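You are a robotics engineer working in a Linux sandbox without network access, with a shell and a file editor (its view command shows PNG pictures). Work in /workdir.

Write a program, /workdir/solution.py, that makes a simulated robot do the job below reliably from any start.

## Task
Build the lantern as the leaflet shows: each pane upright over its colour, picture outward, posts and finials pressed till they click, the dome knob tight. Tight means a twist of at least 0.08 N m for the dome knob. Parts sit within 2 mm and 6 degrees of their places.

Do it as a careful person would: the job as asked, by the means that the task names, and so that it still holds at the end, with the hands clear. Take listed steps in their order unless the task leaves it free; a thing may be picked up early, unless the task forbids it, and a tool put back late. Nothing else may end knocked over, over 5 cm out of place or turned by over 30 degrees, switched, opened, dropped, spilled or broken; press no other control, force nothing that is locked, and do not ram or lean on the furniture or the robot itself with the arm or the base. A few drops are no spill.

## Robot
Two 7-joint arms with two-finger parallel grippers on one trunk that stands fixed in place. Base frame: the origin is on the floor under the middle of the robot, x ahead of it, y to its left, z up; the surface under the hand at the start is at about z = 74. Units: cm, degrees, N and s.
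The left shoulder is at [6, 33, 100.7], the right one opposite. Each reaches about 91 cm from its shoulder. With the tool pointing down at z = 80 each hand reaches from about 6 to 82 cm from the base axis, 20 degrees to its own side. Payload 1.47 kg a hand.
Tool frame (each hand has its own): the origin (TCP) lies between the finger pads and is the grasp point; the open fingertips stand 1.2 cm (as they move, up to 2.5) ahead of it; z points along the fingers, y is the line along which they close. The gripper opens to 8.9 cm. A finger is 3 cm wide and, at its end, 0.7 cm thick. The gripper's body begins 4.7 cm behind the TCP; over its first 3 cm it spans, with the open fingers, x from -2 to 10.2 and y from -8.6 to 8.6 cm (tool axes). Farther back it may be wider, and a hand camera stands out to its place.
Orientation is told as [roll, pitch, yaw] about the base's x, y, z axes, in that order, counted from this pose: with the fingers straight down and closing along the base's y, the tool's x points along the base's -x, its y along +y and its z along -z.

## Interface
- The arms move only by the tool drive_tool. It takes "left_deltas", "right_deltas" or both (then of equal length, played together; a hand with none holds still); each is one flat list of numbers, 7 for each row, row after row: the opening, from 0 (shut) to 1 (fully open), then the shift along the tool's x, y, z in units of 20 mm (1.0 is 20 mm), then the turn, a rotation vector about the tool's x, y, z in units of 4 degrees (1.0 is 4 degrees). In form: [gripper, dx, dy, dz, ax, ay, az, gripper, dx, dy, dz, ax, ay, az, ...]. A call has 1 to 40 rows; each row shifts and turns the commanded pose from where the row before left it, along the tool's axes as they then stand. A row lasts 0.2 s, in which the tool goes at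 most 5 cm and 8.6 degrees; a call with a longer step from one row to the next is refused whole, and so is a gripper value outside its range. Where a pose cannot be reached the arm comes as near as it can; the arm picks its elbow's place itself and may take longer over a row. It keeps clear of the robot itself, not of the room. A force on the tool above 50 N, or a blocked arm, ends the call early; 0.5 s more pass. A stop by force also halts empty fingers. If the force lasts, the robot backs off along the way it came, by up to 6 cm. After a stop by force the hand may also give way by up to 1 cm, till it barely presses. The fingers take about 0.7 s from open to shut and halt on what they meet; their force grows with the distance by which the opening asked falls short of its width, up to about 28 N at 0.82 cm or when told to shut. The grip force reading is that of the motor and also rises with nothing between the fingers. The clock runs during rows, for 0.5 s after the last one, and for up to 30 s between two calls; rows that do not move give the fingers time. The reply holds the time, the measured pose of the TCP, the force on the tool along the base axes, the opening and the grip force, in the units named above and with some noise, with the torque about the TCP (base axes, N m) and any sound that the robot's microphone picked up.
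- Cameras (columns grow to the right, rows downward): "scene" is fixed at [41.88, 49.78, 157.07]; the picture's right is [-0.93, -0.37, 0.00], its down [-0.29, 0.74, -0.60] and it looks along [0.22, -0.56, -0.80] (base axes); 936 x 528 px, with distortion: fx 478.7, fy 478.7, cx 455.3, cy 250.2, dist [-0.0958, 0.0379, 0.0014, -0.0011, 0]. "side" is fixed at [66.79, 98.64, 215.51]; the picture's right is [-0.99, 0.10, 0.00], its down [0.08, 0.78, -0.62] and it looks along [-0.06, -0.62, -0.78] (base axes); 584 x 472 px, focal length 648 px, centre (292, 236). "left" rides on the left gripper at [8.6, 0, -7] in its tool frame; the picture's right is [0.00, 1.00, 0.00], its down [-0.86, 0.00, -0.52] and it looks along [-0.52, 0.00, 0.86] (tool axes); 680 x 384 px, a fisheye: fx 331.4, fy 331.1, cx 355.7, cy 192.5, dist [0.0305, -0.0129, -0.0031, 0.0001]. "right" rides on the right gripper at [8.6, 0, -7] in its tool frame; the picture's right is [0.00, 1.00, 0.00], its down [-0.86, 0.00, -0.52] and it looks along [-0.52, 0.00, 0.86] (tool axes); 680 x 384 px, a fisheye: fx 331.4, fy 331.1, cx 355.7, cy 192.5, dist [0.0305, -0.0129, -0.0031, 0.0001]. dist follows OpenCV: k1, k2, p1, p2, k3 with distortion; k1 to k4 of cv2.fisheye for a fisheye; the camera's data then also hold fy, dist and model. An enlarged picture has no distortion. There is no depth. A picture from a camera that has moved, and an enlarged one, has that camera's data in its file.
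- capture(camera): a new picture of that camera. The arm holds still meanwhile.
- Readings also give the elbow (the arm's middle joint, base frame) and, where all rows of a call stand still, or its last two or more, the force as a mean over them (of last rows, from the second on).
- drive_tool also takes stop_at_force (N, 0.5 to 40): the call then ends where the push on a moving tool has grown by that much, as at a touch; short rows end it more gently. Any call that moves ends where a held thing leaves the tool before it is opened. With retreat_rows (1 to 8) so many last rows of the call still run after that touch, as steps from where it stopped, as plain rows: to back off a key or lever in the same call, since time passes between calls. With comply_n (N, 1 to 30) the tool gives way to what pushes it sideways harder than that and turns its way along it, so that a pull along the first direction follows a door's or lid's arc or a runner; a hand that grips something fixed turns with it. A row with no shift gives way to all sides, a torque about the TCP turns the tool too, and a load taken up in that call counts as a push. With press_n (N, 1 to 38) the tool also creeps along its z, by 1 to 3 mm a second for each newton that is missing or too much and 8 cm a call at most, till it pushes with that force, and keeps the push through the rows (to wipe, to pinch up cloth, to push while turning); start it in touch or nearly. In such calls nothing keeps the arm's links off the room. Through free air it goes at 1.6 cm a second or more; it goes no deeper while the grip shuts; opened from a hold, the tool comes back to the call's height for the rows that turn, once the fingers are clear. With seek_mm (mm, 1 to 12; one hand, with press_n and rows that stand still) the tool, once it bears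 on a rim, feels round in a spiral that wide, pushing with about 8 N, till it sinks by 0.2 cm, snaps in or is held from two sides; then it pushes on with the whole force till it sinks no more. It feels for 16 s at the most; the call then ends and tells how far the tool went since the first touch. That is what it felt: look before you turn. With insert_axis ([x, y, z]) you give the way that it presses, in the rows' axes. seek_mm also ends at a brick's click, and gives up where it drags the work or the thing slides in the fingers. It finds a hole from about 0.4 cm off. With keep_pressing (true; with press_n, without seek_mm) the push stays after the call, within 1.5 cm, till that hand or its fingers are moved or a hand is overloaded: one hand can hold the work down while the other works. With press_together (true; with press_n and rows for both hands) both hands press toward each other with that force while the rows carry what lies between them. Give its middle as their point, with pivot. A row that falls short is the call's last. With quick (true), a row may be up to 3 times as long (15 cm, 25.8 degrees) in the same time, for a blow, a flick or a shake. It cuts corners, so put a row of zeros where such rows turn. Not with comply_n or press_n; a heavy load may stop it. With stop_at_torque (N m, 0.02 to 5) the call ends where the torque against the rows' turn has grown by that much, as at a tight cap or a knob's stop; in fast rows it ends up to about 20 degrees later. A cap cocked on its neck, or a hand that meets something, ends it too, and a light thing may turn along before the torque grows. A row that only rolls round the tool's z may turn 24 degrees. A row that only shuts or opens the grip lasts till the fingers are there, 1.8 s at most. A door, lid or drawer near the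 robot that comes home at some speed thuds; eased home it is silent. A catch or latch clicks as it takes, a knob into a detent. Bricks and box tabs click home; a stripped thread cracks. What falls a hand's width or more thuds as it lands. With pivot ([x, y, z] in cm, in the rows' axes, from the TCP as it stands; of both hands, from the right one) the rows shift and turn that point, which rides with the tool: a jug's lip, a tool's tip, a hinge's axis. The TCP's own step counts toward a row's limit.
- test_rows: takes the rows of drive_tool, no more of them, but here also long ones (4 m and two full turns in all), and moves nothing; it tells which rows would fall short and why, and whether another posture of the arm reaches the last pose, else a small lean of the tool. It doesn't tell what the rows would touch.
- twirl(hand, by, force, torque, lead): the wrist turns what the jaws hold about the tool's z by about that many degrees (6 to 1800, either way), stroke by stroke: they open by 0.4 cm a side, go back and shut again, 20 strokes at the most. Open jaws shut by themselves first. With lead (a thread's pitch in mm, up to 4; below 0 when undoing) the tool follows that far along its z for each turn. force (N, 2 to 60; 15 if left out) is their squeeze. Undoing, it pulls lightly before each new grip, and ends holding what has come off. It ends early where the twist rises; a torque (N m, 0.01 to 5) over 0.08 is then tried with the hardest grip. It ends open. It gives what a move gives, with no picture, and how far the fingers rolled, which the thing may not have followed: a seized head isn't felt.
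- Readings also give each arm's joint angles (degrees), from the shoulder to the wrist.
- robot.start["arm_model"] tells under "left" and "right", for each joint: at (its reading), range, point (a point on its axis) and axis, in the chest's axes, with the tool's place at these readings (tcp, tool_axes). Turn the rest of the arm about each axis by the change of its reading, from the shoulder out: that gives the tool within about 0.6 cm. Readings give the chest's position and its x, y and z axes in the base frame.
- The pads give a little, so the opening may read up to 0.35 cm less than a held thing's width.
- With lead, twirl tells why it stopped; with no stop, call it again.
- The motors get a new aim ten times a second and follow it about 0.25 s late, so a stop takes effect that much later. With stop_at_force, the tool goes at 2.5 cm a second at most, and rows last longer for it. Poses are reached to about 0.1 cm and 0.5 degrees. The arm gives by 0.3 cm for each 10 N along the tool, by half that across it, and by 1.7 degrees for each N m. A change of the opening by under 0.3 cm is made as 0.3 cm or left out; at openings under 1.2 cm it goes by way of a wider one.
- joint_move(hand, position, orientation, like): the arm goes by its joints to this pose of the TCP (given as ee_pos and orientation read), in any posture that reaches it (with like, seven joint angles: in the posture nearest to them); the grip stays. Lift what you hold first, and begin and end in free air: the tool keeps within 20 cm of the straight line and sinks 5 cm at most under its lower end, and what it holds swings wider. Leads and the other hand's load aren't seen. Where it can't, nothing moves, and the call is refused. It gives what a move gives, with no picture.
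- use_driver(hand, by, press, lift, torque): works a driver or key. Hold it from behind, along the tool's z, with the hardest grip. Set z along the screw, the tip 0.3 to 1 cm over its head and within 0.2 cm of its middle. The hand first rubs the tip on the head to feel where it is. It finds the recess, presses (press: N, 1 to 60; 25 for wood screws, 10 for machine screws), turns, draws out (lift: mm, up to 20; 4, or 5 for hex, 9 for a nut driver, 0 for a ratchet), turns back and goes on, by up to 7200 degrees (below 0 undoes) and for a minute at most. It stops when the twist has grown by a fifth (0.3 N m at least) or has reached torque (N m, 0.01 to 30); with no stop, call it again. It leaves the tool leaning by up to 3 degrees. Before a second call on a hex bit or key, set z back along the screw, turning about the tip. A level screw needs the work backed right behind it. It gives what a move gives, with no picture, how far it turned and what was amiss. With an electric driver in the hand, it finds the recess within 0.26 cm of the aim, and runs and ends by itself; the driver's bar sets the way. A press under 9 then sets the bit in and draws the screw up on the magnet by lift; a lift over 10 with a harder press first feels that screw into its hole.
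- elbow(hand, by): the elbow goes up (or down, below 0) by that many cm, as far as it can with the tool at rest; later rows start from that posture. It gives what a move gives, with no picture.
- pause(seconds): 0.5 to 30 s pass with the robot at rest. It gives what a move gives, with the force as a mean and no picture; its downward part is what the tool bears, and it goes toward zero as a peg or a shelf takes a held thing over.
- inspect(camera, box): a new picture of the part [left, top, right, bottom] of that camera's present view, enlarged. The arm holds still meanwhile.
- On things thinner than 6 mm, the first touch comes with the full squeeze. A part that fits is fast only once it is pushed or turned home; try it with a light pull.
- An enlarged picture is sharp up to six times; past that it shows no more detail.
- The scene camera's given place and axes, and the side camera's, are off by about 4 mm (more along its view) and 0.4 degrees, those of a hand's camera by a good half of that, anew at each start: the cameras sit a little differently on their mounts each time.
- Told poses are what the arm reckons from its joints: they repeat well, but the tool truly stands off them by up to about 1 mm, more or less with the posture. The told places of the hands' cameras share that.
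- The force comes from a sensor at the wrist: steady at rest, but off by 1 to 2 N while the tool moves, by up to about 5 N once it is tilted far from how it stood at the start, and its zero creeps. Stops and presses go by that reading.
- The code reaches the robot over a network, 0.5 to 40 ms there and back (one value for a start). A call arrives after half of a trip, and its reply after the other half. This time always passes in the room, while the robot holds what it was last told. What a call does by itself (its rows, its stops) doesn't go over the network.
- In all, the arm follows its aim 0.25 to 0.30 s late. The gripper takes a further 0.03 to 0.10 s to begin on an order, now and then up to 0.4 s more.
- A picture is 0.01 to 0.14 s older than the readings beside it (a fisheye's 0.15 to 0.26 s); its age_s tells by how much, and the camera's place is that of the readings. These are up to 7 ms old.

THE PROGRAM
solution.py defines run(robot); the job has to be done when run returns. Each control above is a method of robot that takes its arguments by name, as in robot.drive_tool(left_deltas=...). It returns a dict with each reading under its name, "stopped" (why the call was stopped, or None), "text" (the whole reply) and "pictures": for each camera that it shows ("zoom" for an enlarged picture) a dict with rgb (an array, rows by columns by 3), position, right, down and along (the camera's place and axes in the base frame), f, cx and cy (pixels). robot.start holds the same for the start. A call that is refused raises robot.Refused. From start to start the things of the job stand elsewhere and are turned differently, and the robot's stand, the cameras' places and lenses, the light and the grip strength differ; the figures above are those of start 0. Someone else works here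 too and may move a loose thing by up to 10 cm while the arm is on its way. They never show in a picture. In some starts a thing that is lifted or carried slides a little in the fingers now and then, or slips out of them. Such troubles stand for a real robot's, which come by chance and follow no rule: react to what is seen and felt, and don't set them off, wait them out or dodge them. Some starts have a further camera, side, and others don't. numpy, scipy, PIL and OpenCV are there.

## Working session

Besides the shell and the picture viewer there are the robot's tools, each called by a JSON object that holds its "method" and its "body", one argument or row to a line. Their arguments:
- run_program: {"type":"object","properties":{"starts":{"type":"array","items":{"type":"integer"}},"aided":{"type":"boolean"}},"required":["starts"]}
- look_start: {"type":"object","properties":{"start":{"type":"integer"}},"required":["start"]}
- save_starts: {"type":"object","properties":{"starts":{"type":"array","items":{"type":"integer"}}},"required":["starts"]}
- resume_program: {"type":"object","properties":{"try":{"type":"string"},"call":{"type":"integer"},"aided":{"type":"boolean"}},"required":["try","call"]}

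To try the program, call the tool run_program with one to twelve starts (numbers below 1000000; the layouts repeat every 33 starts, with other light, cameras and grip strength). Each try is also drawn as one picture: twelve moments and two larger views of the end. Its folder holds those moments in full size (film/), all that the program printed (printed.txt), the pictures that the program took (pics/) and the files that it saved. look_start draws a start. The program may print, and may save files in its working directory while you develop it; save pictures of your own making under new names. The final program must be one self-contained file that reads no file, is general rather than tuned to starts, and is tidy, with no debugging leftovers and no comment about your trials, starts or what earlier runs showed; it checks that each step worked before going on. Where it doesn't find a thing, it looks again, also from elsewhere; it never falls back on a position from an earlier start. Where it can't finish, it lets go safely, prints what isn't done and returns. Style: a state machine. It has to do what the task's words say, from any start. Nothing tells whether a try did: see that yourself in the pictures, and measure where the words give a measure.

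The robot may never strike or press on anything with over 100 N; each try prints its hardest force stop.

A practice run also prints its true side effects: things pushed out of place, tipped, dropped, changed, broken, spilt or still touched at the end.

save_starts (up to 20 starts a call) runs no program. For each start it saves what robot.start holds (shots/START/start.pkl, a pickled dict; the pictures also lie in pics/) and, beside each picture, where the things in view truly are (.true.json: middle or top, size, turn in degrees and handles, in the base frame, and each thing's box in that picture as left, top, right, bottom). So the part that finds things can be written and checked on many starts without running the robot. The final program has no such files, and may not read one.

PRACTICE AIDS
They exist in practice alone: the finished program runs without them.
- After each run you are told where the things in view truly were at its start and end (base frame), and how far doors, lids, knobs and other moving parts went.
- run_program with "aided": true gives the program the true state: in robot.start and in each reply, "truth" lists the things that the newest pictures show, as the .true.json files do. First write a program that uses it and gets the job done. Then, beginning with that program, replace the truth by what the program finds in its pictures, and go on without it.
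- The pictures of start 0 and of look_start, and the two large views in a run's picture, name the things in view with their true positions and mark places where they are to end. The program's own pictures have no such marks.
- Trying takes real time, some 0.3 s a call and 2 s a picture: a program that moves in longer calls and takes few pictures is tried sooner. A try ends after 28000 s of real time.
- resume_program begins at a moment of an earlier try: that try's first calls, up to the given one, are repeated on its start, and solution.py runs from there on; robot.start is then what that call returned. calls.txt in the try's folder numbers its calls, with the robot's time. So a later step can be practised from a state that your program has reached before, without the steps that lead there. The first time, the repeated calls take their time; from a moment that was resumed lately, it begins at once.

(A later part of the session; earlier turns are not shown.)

```bash
cd /workdir/dev; cat src/50_bench.py src/60_pilot.py
```

```text
# ---------------------------------------------------------------------------------------------
# What is known of the things on the table
# ---------------------------------------------------------------------------------------------

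TABLE_HEIGHT = 74.0
GOOD_FIT = 0.3


def boxes_of(things):
    return np.concatenate([NO_BOXES, *(thing.boxes for thing in things)])


def levelled(pose, height):
    """The pose set upright at this height."""
    return frame(spin(arc(pose[:3, 2], Z)) @ pose[:3, :3], (*pose[:2, 3], height))


class Bench:
    """The things on the table. A thing whose place is not known has no pose."""

    def __init__(self):
        self.table = Thing(TABLE, turned(0, Z * TABLE_HEIGHT))
        self.mat, self.leaflet = Thing(MAT), Thing(LEAFLET)
        self.base, self.roof = Thing(BASE, seat=np.eye(4)), Thing(ROOF)
        self.tea_light, self.knob = Thing(TEA_LIGHT), Thing(KNOB)
        self.posts = [Thing(POST) for _ in range(4)]
        self.finials = [Thing(FINIAL) for _ in range(4)]
        self.panes = {colour: Thing(PANE) for colour in PANE_HUES}
        self.racks = [Thing(POST_RACK), Thing(PANE_RACK), Thing(PANE_RACK)]
        self.steps = [[self.tea_light], self.posts, *([pane] for pane in self.panes.values()),
                      [self.roof], self.finials, [self.knob]]
        self.things = [self.base, self.roof, *self.posts, self.leaflet, *self.racks,
                       *self.panes.values(), self.tea_light, self.knob, *self.finials]

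    @property
    def mat_top(self):
        return self.table.pose[2, 3] + MAT_THICKNESS

    @property
    def host(self):
        """The part of the lantern that the next parts go onto."""
        return self.base if self.roof.seat is None else self.roof

    @property
    def members(self):
        return [thing for thing in self.things if thing.seat is not None]

    @property
    def finished(self):
        """The room that the finished lantern will take."""
        return Thing(LANTERN, self.base.pose)

    def known(self, *without):
        return [thing for thing in self.things if thing.pose is not None and thing not in without]

    def blockers(self, *without):
        """The boxes of what may hide a thing from a camera."""
        return boxes_of(self.known(self.leaflet, *without))

    def scene(self, part):
        """The corners of the part and of what it goes onto."""
        return np.concatenate([self.host.corners, part.corners])

    def ceiling(self, things):
        """A height that none of the things comes up to but the leaflet, wherever they stand."""
        if self.mat.pose is None:
            return TABLE_HEIGHT + 30
        tops = [heights(thing.boxes)[1] for thing in things if thing is not self.leaflet]
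        return max(self.mat_top + 11.5, *tops)

    def set_height(self, mat_top):
        rise = Z * (mat_top - self.mat_top)
        self.table.pose, self.mat.pose = moved(self.table.pose, rise), moved(self.mat.pose, rise)

    def ground(self, points):
        """The height of the mat or the table under the points."""
        on_mat = (np.abs(apply(np.linalg.inv(self.mat.boxes[0]), points)[..., :2]) < 1).all(-1)
        return self.table.pose[2, 3] + MAT_THICKNESS * on_mat

    def seat_pose(self, seat):
        return self.host.pose @ inv(self.host.seat) @ seat

    def free_seats(self, part):
        """For each place that the part may go to, the farthest first, its seats there."""
        corners = [apply(quarter, (CORNER, CORNER, 0)) for quarter in QUARTERS]
        corners.sort(key=lambda corner: -apply(self.base.pose, corner) @ (1, 0.1, 0))
        if part in self.posts:
            places, turns = [corner + Z * 2.0 for corner in corners], SIDES.values()
        elif part in self.finials:
            places, turns = [corner + Z * 12.6 for corner in corners], ANY_TURN
        elif part is self.roof:
            places, turns = [Z * 11.2], SIDES.values()
        elif part in (self.tea_light, self.knob):
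            places, turns = [Z * (15.8 if part is self.knob else 1.0)], ANY_TURN
        else:
            side = next(SIDES[colour] for colour, pane in self.panes.items() if pane is part)
            places, turns = [CORNER * level(side) + Z * 2.0], [side]
        return [[turned(turn, place) for turn in turns] for place in places
                if all(norm(member.seat[:3, 3] - place) > 0.5 for member in self.members)]

    def free_spots(self, part):
        """Places on the mat with room around them, also beside the finished lantern."""
        obstacles = np.concatenate([boxes_of(self.known(part)), grown(self.finished.boxes, 4.5)])
        spots = apply(self.mat.pose, [(x, y, MAT_THICKNESS) for x in np.arange(-13, 14, 2)
                                      for y in np.arange(-30, 31, 2.5)])
        room = column(1.4, 1.4, 0.0, 3.0)[None]
        return [spot for spot in spots if clearance(turned(0, spot) @ room, obstacles) > 2.2]

    def move_lantern(self, host_pose):
        self.host.pose = host_pose
        for member in self.members:
            member.pose = self.seat_pose(member.seat)

    def fit_lantern(self, view):
        """Corrects the lantern's pose by a view of it. Tells whether the view shows it there."""
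        host = self.host
        before = host.pose
        self.move_lantern(levelled(before, self.mat_top + host.seat[2, 3]))
        guides = [host] + [post for post in self.posts if post.seat is not None and host is self.base]
        sigma = (0.3, 0.3, 0.15, 0.4, 0.4, 1.5)
        found = refine(guides, [view], self.blockers(*guides), host.pose, sigma) > GOOD_FIT
        self.move_lantern(host.pose if found else before)
        return found

    def slots(self, pane):
        """Poses in the racks at which the pane would not meet another one."""
        others = boxes_of(other for other in self.known(pane) if other.shape is PANE)
        poses = [rack.pose @ turned(0, (0, y, 0.6)) for rack in self.racks[1:] if rack.pose is not None
                 for y in np.linspace(-5.4, 5.4, 10)]
        return [pose for pose in poses if clearance(grown(pose @ PANE.boxes, 0.6), others) > 0]

    def guesses(self, thing, chart, near):
        """For each place where the thing may be, the starts of a fit; the likeliest place first."""
        if thing.shape is PANE and self.slots(thing):
            yield [(pose, IN_SLOT) for pose in self.slots(thing)]
        for stance in STANCES[thing.shape.name]:
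            for place in itertools.islice(chart.places(stance, near), 3):
                yield [(place @ start, sigma) for start, sigma in stance.starts]

    def find(self, thing, chart, near=None, rise=0.0):
        """Looks for the thing in the chart; it has no pose after this if it is not there."""
        chart.points[..., 2] = rise + (self.table.pose[2, 3] if thing is self.mat
                                       else self.ground(chart.points))
        for starts in self.guesses(thing, chart, near):
            support = best_fit(thing, starts, chart.views, self.blockers(thing))
            if support > GOOD_FIT or not thing.shape.edges:
                self.tidy(thing)
                return True
        thing.pose = None
        return False

    def tidy(self, thing):
        """Sets a round thing upright if it nearly is; turns its x axis down if it lies."""
        axis, origin = thing.pose[:3, 2], thing.pose[:3, 3]
        if thing.shape.profile and thing.lies:
            thing.pose = frame(axes(np.cross(Z, axis), axis), origin)
        elif thing.shape.profile and thing.tilt < 8:
            height = min(self.table.pose[2, 3], self.mat_top, key=lambda z: abs(z - origin[2]))
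            thing.pose = levelled(turned(0, thing.middle), height)

    def find_lantern(self, chart):
        host, before = self.host, self.host.pose
        for member in self.members:
            member.pose = None
        found = self.find(self.mat, chart) and self.find(host, chart, rise=host.seat[2, 3])
        if found and host is self.roof:
            host.pose = min((host.pose @ quarter for quarter in QUARTERS),
                            key=lambda pose: angle(pose[:3, 0], before[:3, 0]))
        if found or before is not None:
            self.move_lantern(levelled(host.pose if found else before, self.mat_top + host.seat[2, 3]))
        if not found:
            raise Trouble("the mat or the lantern is not to be seen")

    def survey(self, views, held):
        """Finds every thing anew in views of the whole table. Tells which were not found."""
        chart = Chart(views)
        fixtures = {thing: thing.pose for thing in (self.leaflet, *self.racks)}
        for thing in self.known(*held, *self.members):
            thing.pose = None
        self.find_lantern(chart)
        for thing in sorted(self.things, key=lambda thing: thing.seat is None):
            near = None
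            if thing is self.leaflet:
                near = self.mat.middle + 25 * X
            elif thing is self.racks[0]:
                poses = [fixtures[thing], *(post.pose for post in self.posts)]
                near = next((pose[:3, 3] for pose in poses if pose is not None), None)
            if thing.pose is None and not self.find(thing, chart, near):
                thing.pose = fixtures.get(thing)
            if thing.pose is not None and thing not in held:
                chart.cover(thing)
        self.tell_panes_apart(views, held)
        return [thing for thing in self.things if thing.pose is None]

    def tell_panes_apart(self, views, held):
        """Deals the poses of the loose panes out to the colours that their pictures have."""
        loose = {colour: pane for colour, pane in self.panes.items()
                 if pane.seat is None and pane not in held}
        hues = [np.zeros(3) if pane.pose is None else read_picture(pane, views, self.blockers(pane))[1]
                for pane in loose.values()]
        order = max(itertools.permutations(loose), key=lambda colours: sum(
            hue @ PANE_HUES[colour] for hue, colour in zip(hues, colours)))
        for colour, pose in zip(order, [pane.pose for pane in loose.values()]):
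            loose[colour].pose = pose

    def find_again(self, thing, views):
        """Looks for a thing near its last place in close views of that place."""
        last = thing.middle
        chart = Chart(views, last[:2] - 9, last[:2] + 9)
        for other in self.known(thing):
            chart.cover(other)
        if len(views) < 2 or not self.find(thing, chart):
            raise Trouble(f"the {thing.shape.name} is not where it was")

    def fit_loose(self, part, view):
        """Corrects a loose part's pose by a view of it. Tells whether it is still in its place."""
        before = part.middle
        lean = 2.5 if part.lies or part.shape in (PANE, TEA_LIGHT) else 0.7
        support = refine([part], [view], self.blockers(part), turned(0, before),
                         (0.35, 0.35, 0.05, lean, lean, 6))
        self.tidy(part)
        return support > GOOD_FIT and norm(part.middle - before) < 1.0

    def fit_held(self, part, waist, own, other):
        """Finds the lantern, and the part in the fingers over it, in views by both hands."""
        if not self.fit_lantern(own):
            raise Trouble("the lantern is not where it was")
        host, views = self.host.pose, [own]
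        if self.fit_lantern(other):
            other.tool = host @ inv(self.host.pose) @ other.tool
            views.append(other)
        self.move_lantern(host)
        start, fits = part.pose, []
        pivot = frame(own.tool[:3, :3], apply(start, Z * waist))
        for slide in (1.0, 3.0):
            part.pose, sigma = start, (0.3 * slide, 0.12, 0.4 * slide, 0.7, 3.0 * slide, 0.7)
            support = refine([part], views, self.blockers(part), pivot, sigma)
            fits.append((support - 0.02 * slide, part.pose))
        support, part.pose = max(fits, key=lambda fit: fit[0])
        if support < GOOD_FIT:
            raise Trouble(f"the {part.shape.name} is not to be made out in the fingers")

    def sits(self, part, seat, height, view):
        """Whether the view shows the part so high over this seat."""
        self.fit_lantern(view)
        expected = moved(self.seat_pose(seat), Z * height)
        seen = Thing(part.shape, expected)
        pivot = frame(expected[:3, :3], seen.middle)
        support = refine([seen], [view], self.blockers(part), pivot, (0.15, 0.15, 0.15, 1.5, 1.5, 1.5))
        return (support > GOOD_FIT and norm(seen.middle - pivot[:3, 3]) < 0.35
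                and norm(spin_of(seen.pose[:3, :3].T @ expected[:3, :3])) < 5)


# ---------------------------------------------------------------------------------------------
# Moving through free space
# ---------------------------------------------------------------------------------------------

SAG = 2.4  # how far a part may slide down in the fingers on its way
PARKED_JOINTS = [-15, -48, 0, 133, 24, 87, 107]

# Turn and lean of the tool, and the place of its camera, for pictures of the whole table.
OVERVIEWS = {
    "right": [(0, -8, (24, -24, 116)), (180, 36, (52, -24, 118)), (180, 36, (52, -2, 118))],
    "left": [(0, -8, (24, 0, 116)), (0, -8, (20, 16, 108)), (0, -8, (24, 30, 116)),
             (180, 36, (52, 22, 118))],
}


def looking(rotation, target, distance):
    """The pose at which the tool has this rotation and its camera looks at the target."""
    camera = rotation @ LENS[:3]
    return frame(rotation, target - distance * camera[:, 2] - camera[:, 3])


def easiest(options):
    """The options, each a cost and some values, without the impossible ones, the cheapest first."""
    ranked = sorted(options, key=lambda option: option[0])
    return [option[1:] for option in ranked if np.isfinite(option[0])]


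class Pilot:
    """Takes the hands from place to place. While one works, the other is parked and looks on."""

    def __init__(self, link, bench):
        self.bench = bench
        self.hands = [Hand(link, "right"), Hand(link, "left")]

    @property
    def holder(self):
        """The hand that holds a part, if one does."""
        return next((hand for hand in self.hands if hand.part), None)

    def other(self, hand):
        return self.hands[hand is self.hands[0]]

    def in_the_way(self, hand):
        """The boxes of the other hand, unless it is or can be parked."""
        other = self.other(hand)
        return other.pose @ other.body if other.part else NO_BOXES

    def arcs(self, start, goal, body, load, things):
        """Ways across, each as its two ends and how far it bends aside. An empty hand goes over
        everything. A load is kept low and taken round things, so that it cannot fall far."""
        bench, body = self.bench, np.concatenate([body, load])
        ceiling = bench.ceiling(things) + SAG * bool(len(load))
        low = [(bench.mat_top + SAG + rise, 0, bend) for rise in (1.2, 4, 8) if len(load)
               for bend in (0, 0.2, -0.2, 0.45, -0.45)]
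        for height, inward, bend in (*low, (ceiling + 1, 0, 0), (ceiling + 1, 7, 0), (ceiling + 5, 14, 0)):
            yield [moved(pose, Z * max(0.0, height - heights(pose @ body)[0]) - X * inward)
                   for pose in (start, goal)], bend

    def routes(self, hand, start, joints, goal, body, load, things, boxes=NO_BOXES):
        """Ways up, across and down that are free of the things and the boxes, each with the
        joint angles at its end."""
        chain, obstacles = hand.chain, np.concatenate([boxes_of(things), boxes])
        for ends, bend in self.arcs(start, goal, body, load, things):
            ends = [chain.within_reach(pose) for pose in ends]
            legs = blend(start, ends[0], shift=1.0) + blend(ends[1], goal, shift=1.0)
            if clearance(swept(legs, np.concatenate([body, load])), obstacles) < 0.1:
                continue
            up, down = blend(start, ends[0]), blend(ends[1], goal)
            arrival = chain.follow(up + blend(*ends) + down, joints)
            if arrival is None:
                continue
            for _, roll in sorted((abs(arrival[6] + roll), roll) for roll in (-360, 0, 360)):
                if abs(arrival[6] + roll) > 205:
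                    break
                over = blend(*ends, roll * chain.roll_sense, shift=2.5 if len(load) else 4.0)
                aside = bend * np.cross(Z, ends[1][:3, 3] - ends[0][:3, 3])
                over = [chain.within_reach(moved(pose, aside * np.sin(np.pi * (k + 1) / len(over))))
                        for k, pose in enumerate(over)]
                sagged = swept([moved(pose, -Z * SAG) for pose in over], load)
                if clearance(np.concatenate([swept(over, body), sagged]), obstacles) > 0.8:
                    yield up + up[-1:] + over + over[-1:] + down, arrival + np.eye(7)[6] * roll

    def follow(self, hand, way):
        hand.parked = False
        if hand.drive(way, rest=4):
            raise Trouble(f"the {hand.name} hand was stopped on its way")
        hand.settle(way[-1], 0.3)

    def fly(self, hand, goal, then=()):
        """Takes the hand to the goal, by a way from which it can go on through further poses.
        Tells whether there was such a way."""
        for way, _ in self.routes(hand, hand.pose, hand.joints, goal, hand.body, hand.load,
                                  self.bench.known(hand.part), self.in_the_way(hand)):
            if hand.can_follow([*thinned(way, 36), *then]):
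                self.follow(hand, way)
                return True
        return False

    def travel(self, hand, goal, then):
        self.park(self.other(hand))
        if not self.fly(hand, goal, then):
            raise Trouble(f"the {hand.name} hand finds no way")

    def park(self, hand, afresh=False):
        """Takes an empty hand out of the way, to where its camera sees the lantern. If afresh, or
        if there is no other way, the arm also swings back to its first posture."""
        if hand.part or hand.parked and not afresh:
            return
        base = self.bench.base.pose
        x, y = (54.0, 0.0) if base is None else base[:2, 3]
        eye = np.array([max(x - 26, 28), y + 40 * hand.side, 116])
        goal = frame(axes(Z, (x, y, 85) - eye), eye) @ inv(LENS)
        hand.opening = FULL_OPENING
        if not (hand.parked or self.fly(hand, goal)):
            height = self.bench.ceiling(self.bench.known()) + 7
            rise = max(0.0, height - heights(hand.pose @ hand.body)[0])
            hand.drive(blend(hand.pose, hand.chain.within_reach(moved(hand.pose, Z * rise))))
            if heights(hand.pose @ hand.body)[0] < height - 1:
                raise Trouble(f"the {hand.name} hand finds no way aside")
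            afresh = True
        if afresh:
            hand.swing(goal, PARKED_JOINTS)
        hand.parked = True

    def rise(self, hand):
        """Takes the hand straight up till it is clear of everything."""
        hand.ease()
        holder = self.holder
        obstacles = boxes_of([self.bench.table, *self.bench.known(holder and holder.part)])
        for _ in range(8):
            if clearance(hand.pose @ np.concatenate([hand.body, hand.load]), obstacles) > 1.5:
                return
            hand.drive(blend(hand.pose, hand.chain.within_reach(moved(hand.pose, 2 * Z)), shift=1.0))

    def overview(self, hand, shift):
        """Pictures of the table on the hand's side, from places that are so far off the usual."""
        self.park(self.other(hand))
        hand.opening = 0.0
        return [snap(hand) for turn, lean, eye in OVERVIEWS[hand.name]
                if self.fly(hand, looking(aimed(turn, lean), eye + shift, 0))]

    def circle_round(self, hand, thing):
        """Enlarged pictures of a thing, with the tool turned four ways."""
        poses = [looking(spin(Y * -lean) @ aimed(turn), thing.middle, 27) for turn, lean
                 in ((180, 30), (90 * hand.side, 15), (0, 0), (-90 * hand.side, 15))]
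        return [zoom(hand, thing.corners, 0.8) for pose in poses
                if self.fly(hand, hand.chain.within_reach(pose))]

    def close_views(self, thing, margin):
        """Enlarged pictures of a thing and so many cm around it, each from another direction."""
        hand = min(self.hands, key=lambda hand: norm(hand.chain.shoulder - thing.middle)
                   + 12 * hand.parked)
        self.park(self.other(hand))
        hand.opening = FULL_OPENING
        obstacles, blockers = boxes_of(self.bench.known()), self.bench.blockers(thing)
        options = []
        for turn, lean, distance in itertools.product(range(0, 360, 30), (0, -20, 20), (24, 30)):
            pose = looking(aimed(turn, lean), thing.middle, distance)
            eye = apply(pose, LENS[:3, 3])
            cost = (hand.chain.effort(pose) + 0.1 * distance + 0.02 * abs(lean)
                    + 0.003 * norm(spin_of(pose[:3, :3].T @ hand.pose[:3, :3]))
                    + 8 * hidden(eye, (thing.corners + thing.middle) / 2, blockers).mean())
            options.append((cost, pose, eye - thing.middle))
        directions = []
        for pose, direction in easiest(options):
            if (all(angle(direction, other) > 38 for other in directions)
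                    and clearance(pose @ hand.body, obstacles) > 1.5 and self.fly(hand, pose)):
                directions.append(direction)
                yield zoom(hand, thing.corners, margin)
```

```bash
cd /workdir/dev; cat src/65_plan.py
```

```text
# ---------------------------------------------------------------------------------------------
# Choosing how to grip a part and where to put it
# ---------------------------------------------------------------------------------------------

APPROACH = 6.0  # how far back from its grip a hand looks at a part
HOVER = 1.8  # how far over the lantern a part is measured in the fingers
STANDING_LEAN = 69  # the lean of the tool that sets a part on its foot


@dataclass
class Handling:
    """How a kind of part is gripped and joined."""

    waist: float  # the height on the part at which the pads hold it
    floor: float  # the height on the part down to which the fingertips may go
    turns: range  # the headings that the tool may have on it
    lift: float  # how far it is lifted to come free
    enter: float  # its height over its seat when it meets the lantern
    proof: float  # its height over its seat when it has surely gone in
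    rest: float  # its height over its seat when it is let go
    fastened: bool = False  # whether it is pressed or screwed home after that


HANDLING = {
    TEA_LIGHT.name: Handling(1.7, 0.75, ANY_TURN, 1.5, 1.0, 0.65, 0.4),
    POST.name: Handling(8.2, 6.3, range(0, 360, 90), 1.8, 0.9, 0.45, 0.1, True),
    PANE.name: Handling(8.2, 6.3, range(90, 360, 180), 2.4, 10.0, 9.2, 0.0),
    ROOF.name: Handling(4.3, 3.35, ANY_TURN, 1.5, 0.8, 0.35, 0.0),
    FINIAL.name: Handling(1.2, 0.3, ANY_TURN, 1.5, 0.8, 0.45, 0.2, True),
    KNOB.name: Handling(1.4, 0.6, ANY_TURN, 1.5, 1.0, 0.75, 0.6, True),
}


@dataclass
class Grasp:
    """A way to hold a part: its pose in the tool frame, and the fingers' gap on it and around it."""

    hold: np.ndarray
    width: float
    opening: float
    cost: float


@dataclass
class Job:
    """One part to be taken to a goal by one hand. The goal is a seat, or a place on the mat."""

    hand: Hand
    part: Thing
    grasp: Grasp
    goal: np.ndarray
    seat: np.ndarray


def hold_at(rotation, waist, contact):
    """The hold in which the tool has this rotation on the part, whose waist is at the contact."""
    return frame(rotation.T, contact) @ turned(0, -Z * waist)


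def top_grasps(shape, leans=(0, -10, 10, -20, 20, -30, 30, -40, 40)):
    """Grasps from above on an upright part."""
    how = HANDLING[shape.name]
    for turn, lean, offset in itertools.product(how.turns, leans, (0.0, 0.7)):
        cos, sin, _ = level(abs(lean))
        depth = (how.waist - how.floor - (1.5 - offset) * sin) / cos
        if depth > 0.4 and (lean or not offset):
            contact = (-np.sign(lean) * offset, 0, fingertip(shape.width) - depth)
            yield Grasp(hold_at(aimed(turn, lean), how.waist, contact), shape.width,
                        shape.width + 1.6, 0.12 * abs(lean) + 0.5 * (lean > 0) + offset)


def pressing_grasps(shape):
    """Ways to set the shut fingertips on a part's top."""
    for turn, lean in itertools.product(ANY_TURN, (0, -10, 10, -20, 20, -30, 30)):
        contact = (-np.sign(lean) * 1.0, 0.35, fingertip(0.0))
        yield Grasp(hold_at(aimed(turn, lean), heights(shape.boxes)[1], contact), 0.0, 0.0,
                    0.2 * abs(lean))


def side_grasps(shape, standing):
    """Grasps on a round part that lies with its x axis down; if standing, those that can set it
    on its foot."""
    deepest = shape.width / 2 - 0.12
    depths = [depth for depth in (deepest, 0.55, 0.35, 0.2) if depth > 0.3 or not standing]
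    slants, offsets = ((0, 10, 20), (-0.6,)) if standing else ((0, -10, 10, -20, 20), (0, -1, 1))
    for roll, slant, offset, depth, play in itertools.product((0, -10, 10, -20, 20), slants, offsets,
                                                              depths, (1.4, 0.7)):
        cost = 0.05 * (abs(roll) + abs(slant)) + 0.5 * abs(offset) + 1.2 / depth - 0.7 * play
        across = aimed(180 + roll, 90 - slant)
        grasps = [(across, HANDLING[shape.name].waist, shape.width, cost)]
        if not standing:
            length = shape.profile[-1][0]
            grasps += [(across @ spin(Z * 180), *grasps[0][1:])]
            grasps += [(across @ spin(Z * turn), length / 2, length, cost + 1.5)
                       for turn in (90, -90) if not slant]
        for rotation, waist, width, cost in grasps:
            yield Grasp(hold_at(rotation, waist, (offset, 0, fingertip(width) - depth)),
                        width, width + play, cost)


def resting(shape, rotation, spot):
    """The pose in which a round part with this rotation touches the mat, its middle over the spot."""
    up = rotation[2, 2]
    lowest = min(z * up - radius * np.sqrt(max(0.0, 1 - up ** 2)) for z, radius in shape.profile)
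    return frame(rotation, spot - Z * lowest - flat(rotation @ shape.middle))


class Planner:
    """Finds grasps and goals that the arms reach and that leave the gripper room."""

    def __init__(self, pilot, bench):
        self.pilot, self.bench = pilot, bench
        self.doubt = 0.0
        self.dice = np.random.default_rng(0)

    def effort(self, hand, tool, rise):
        """How awkward it is to work at this pose. After failures, doubt varies the choice."""
        return (hand.chain.effort(tool, backed(tool, APPROACH), moved(tool, Z * rise))
                + 0.4 * hand.parked + self.doubt * self.dice.random())

    def has_room(self, grasp, tool, rise, obstacles, supports, margin):
        """Whether the open gripper can come and go, and the shut one rise, at this pose."""
        opened = gripper(grasp.opening)
        shut = gripper(grasp.width)
        if clearance(tool @ np.concatenate([opened, shut]), supports) < 0.08:
            return False
        boxes = [swept([backed(tool, back) for back in np.linspace(0, APPROACH, 4)], opened),
                 swept([moved(tool, Z * up) for up in np.linspace(0, rise, 3)], shut)]
        return clearance(np.concatenate(boxes), obstacles) > margin

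    def grips(self, part, grasps, margin, things=None):
        """The hands and grasps with which the part can be gripped where it is, the best first."""
        bench, lift = self.bench, HANDLING[part.shape.name].lift
        supports = [bench.table, bench.mat] + [bench.host] * (part.seat is not None)
        obstacles = boxes_of(things or bench.known(part, *supports))
        supports = boxes_of(supports)
        tools = [part.pose @ inv(grasp.hold) for grasp in grasps]
        options = [(grasp.cost + self.effort(hand, tool, lift), hand, grasp, tool)
                   for hand in self.pilot.hands for grasp, tool in zip(grasps, tools)]
        for hand, grasp, tool in easiest(options):
            if self.has_room(grasp, tool, lift, obstacles, supports, margin):
                yield hand, grasp

    def placings(self, hand, part, grasp, goals, margin):
        """Those of the goals, each a cost, a pose and a seat, that the hand can put the part at."""
        bench, how = self.bench, HANDLING[part.shape.name]
        joining = bool(goals) and goals[0][2] is not None
        rest, rise = (how.rest, how.enter + HOVER - how.rest) if joining else (0.0, 3.0)
        supports = [bench.table, bench.mat] + [bench.host] * joining
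        obstacles, supports = boxes_of(bench.known(part, *supports)), boxes_of(supports)
        tools = [moved(goal, Z * rest) @ inv(grasp.hold) for _, goal, _ in goals]
        options = [(cost + self.effort(hand, tool, rise), tool, goal, seat)
                   for (cost, goal, seat), tool in zip(goals, tools)]
        for tool, goal, seat in easiest(options):
            if self.has_room(grasp, tool, rise, obstacles, supports, margin):
                yield Job(hand, part, grasp, goal, seat), moved(tool, Z * rise), tool

    def rehearse(self, job, over_goal, at_goal):
        """Asks the robot whether the arm can do the whole job."""
        hand, part, grasp, pilot = job.hand, job.part, job.grasp, self.pilot
        pilot.park(pilot.other(hand))
        grip = part.pose @ inv(grasp.hold)
        lifted = moved(grip, Z * HANDLING[part.shape.name].lift)
        laden = np.concatenate([gripper(grasp.width), grasp.hold @ part.shape.boxes])
        for way, joints in pilot.routes(hand, hand.pose, hand.joints, backed(grip, APPROACH),
                                        gripper(grasp.opening), self.bench.known()):
            onward = pilot.routes(hand, lifted, joints, over_goal, laden, self.bench.known(part))
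            for way_on, _ in itertools.islice(onward, 2):
                if hand.can_follow([*way, *[grip] * 3, *way_on, at_goal]):
                    return True
        return False

    def plan(self, part, grasps, goals, patience):
        """The best job that takes the part to one of goals(hand, grasp), or None."""
        grasps = list(grasps)
        for margin in (0.8, 0.25):
            for hand, grasp in itertools.islice(self.grips(part, grasps, margin), patience):
                placings = self.placings(hand, part, grasp, goals(hand, grasp), margin)
                for job, over_goal, at_goal in itertools.islice(placings, 2):
                    if self.rehearse(job, over_goal, at_goal):
                        return job
        return None

    def seat_goals(self, part, seats):
        """Goals for the seats; the best are those that both cameras see well, from two sides."""
        def goals(hand, grasp):
            for seat in seats:
                pose = self.bench.seat_pose(seat)
                over = moved(pose, Z * (HANDLING[part.shape.name].enter + HOVER))
                eye = apply(over @ inv(grasp.hold), LENS[:3, 3])
                alike = abs(unit(flat(eye - pose[:3, 3])) @ unit((26, 40 * hand.side, 0)))
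                yield alike + 3 * hidden(eye, over[None, :3, 3], blockers)[0], pose, seat
        blockers = self.bench.blockers(part)
        return lambda hand, grasp: list(goals(hand, grasp))

    def joining(self, part):
        """A job that builds the upright part in."""
        for seats in self.bench.free_seats(part):
            job = self.plan(part, top_grasps(part.shape), self.seat_goals(part, seats), None)
            if job:
                return job
        return None

    def standing_up(self, part):
        """A job that sets a lying part on its foot, with the tool nearly level."""
        def goals(hand, grasp):
            handy = hand.chain.shoulder + (44, -7 * hand.side, 0)
            return [(0.1 * norm(flat(spot - handy)) + 0.04 * abs(turn - 105),
                     resting(part.shape, aimed(turn * hand.side, STANDING_LEAN) @ grasp.hold[:3, :3], spot),
                     None) for spot in spots for turn in (90, 105, 120, 135)]
        spots = self.bench.free_spots(part)
        return self.plan(part, side_grasps(part.shape, True), goals, 8)

    def moving(self, part):
        """A job that takes a part to where both hands reach it and have room."""
        def goals(hand, grasp):
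            if part.shape is PANE:
                poses = [slot @ half for slot in self.bench.slots(part) for half in QUARTERS[::2]]
            else:
                lie = spin(Y * 90) @ spin(Z * -heading(grasp.hold[2, :3])) if part.lies else np.eye(3)
                poses = [resting(part.shape, spin(Z * turn) @ lie, spot)
                         for spot in spots for turn in range(0, 360, 60)]
            return [(0.1 * norm(flat(pose[:3, 3] - (46, -8, 0))), pose, None) for pose in poses
                    if gap(pose, part.pose) > 3]
        spots = self.bench.free_spots(part)
        return self.plan(part, self.loose_grasps(part), goals, 8)

    def loose_grasps(self, part):
        return list(side_grasps(part.shape, False) if part.lies else top_grasps(part.shape))

    def hemmed_in(self, part):
        """Whether the finished lantern would leave no good grip on this part."""
        bench = self.bench
        things = [bench.finished, *bench.known(part, bench.roof, *bench.posts, *bench.panes.values())]
        if clearance(part.boxes, grown(bench.finished.boxes, 6.0)) > 0:
            return False
        grasps = [grasp for grasp in self.loose_grasps(part) if grasp.cost < 3.0]
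        return next(self.grips(part, grasps, 1.2, things), None) is None
```

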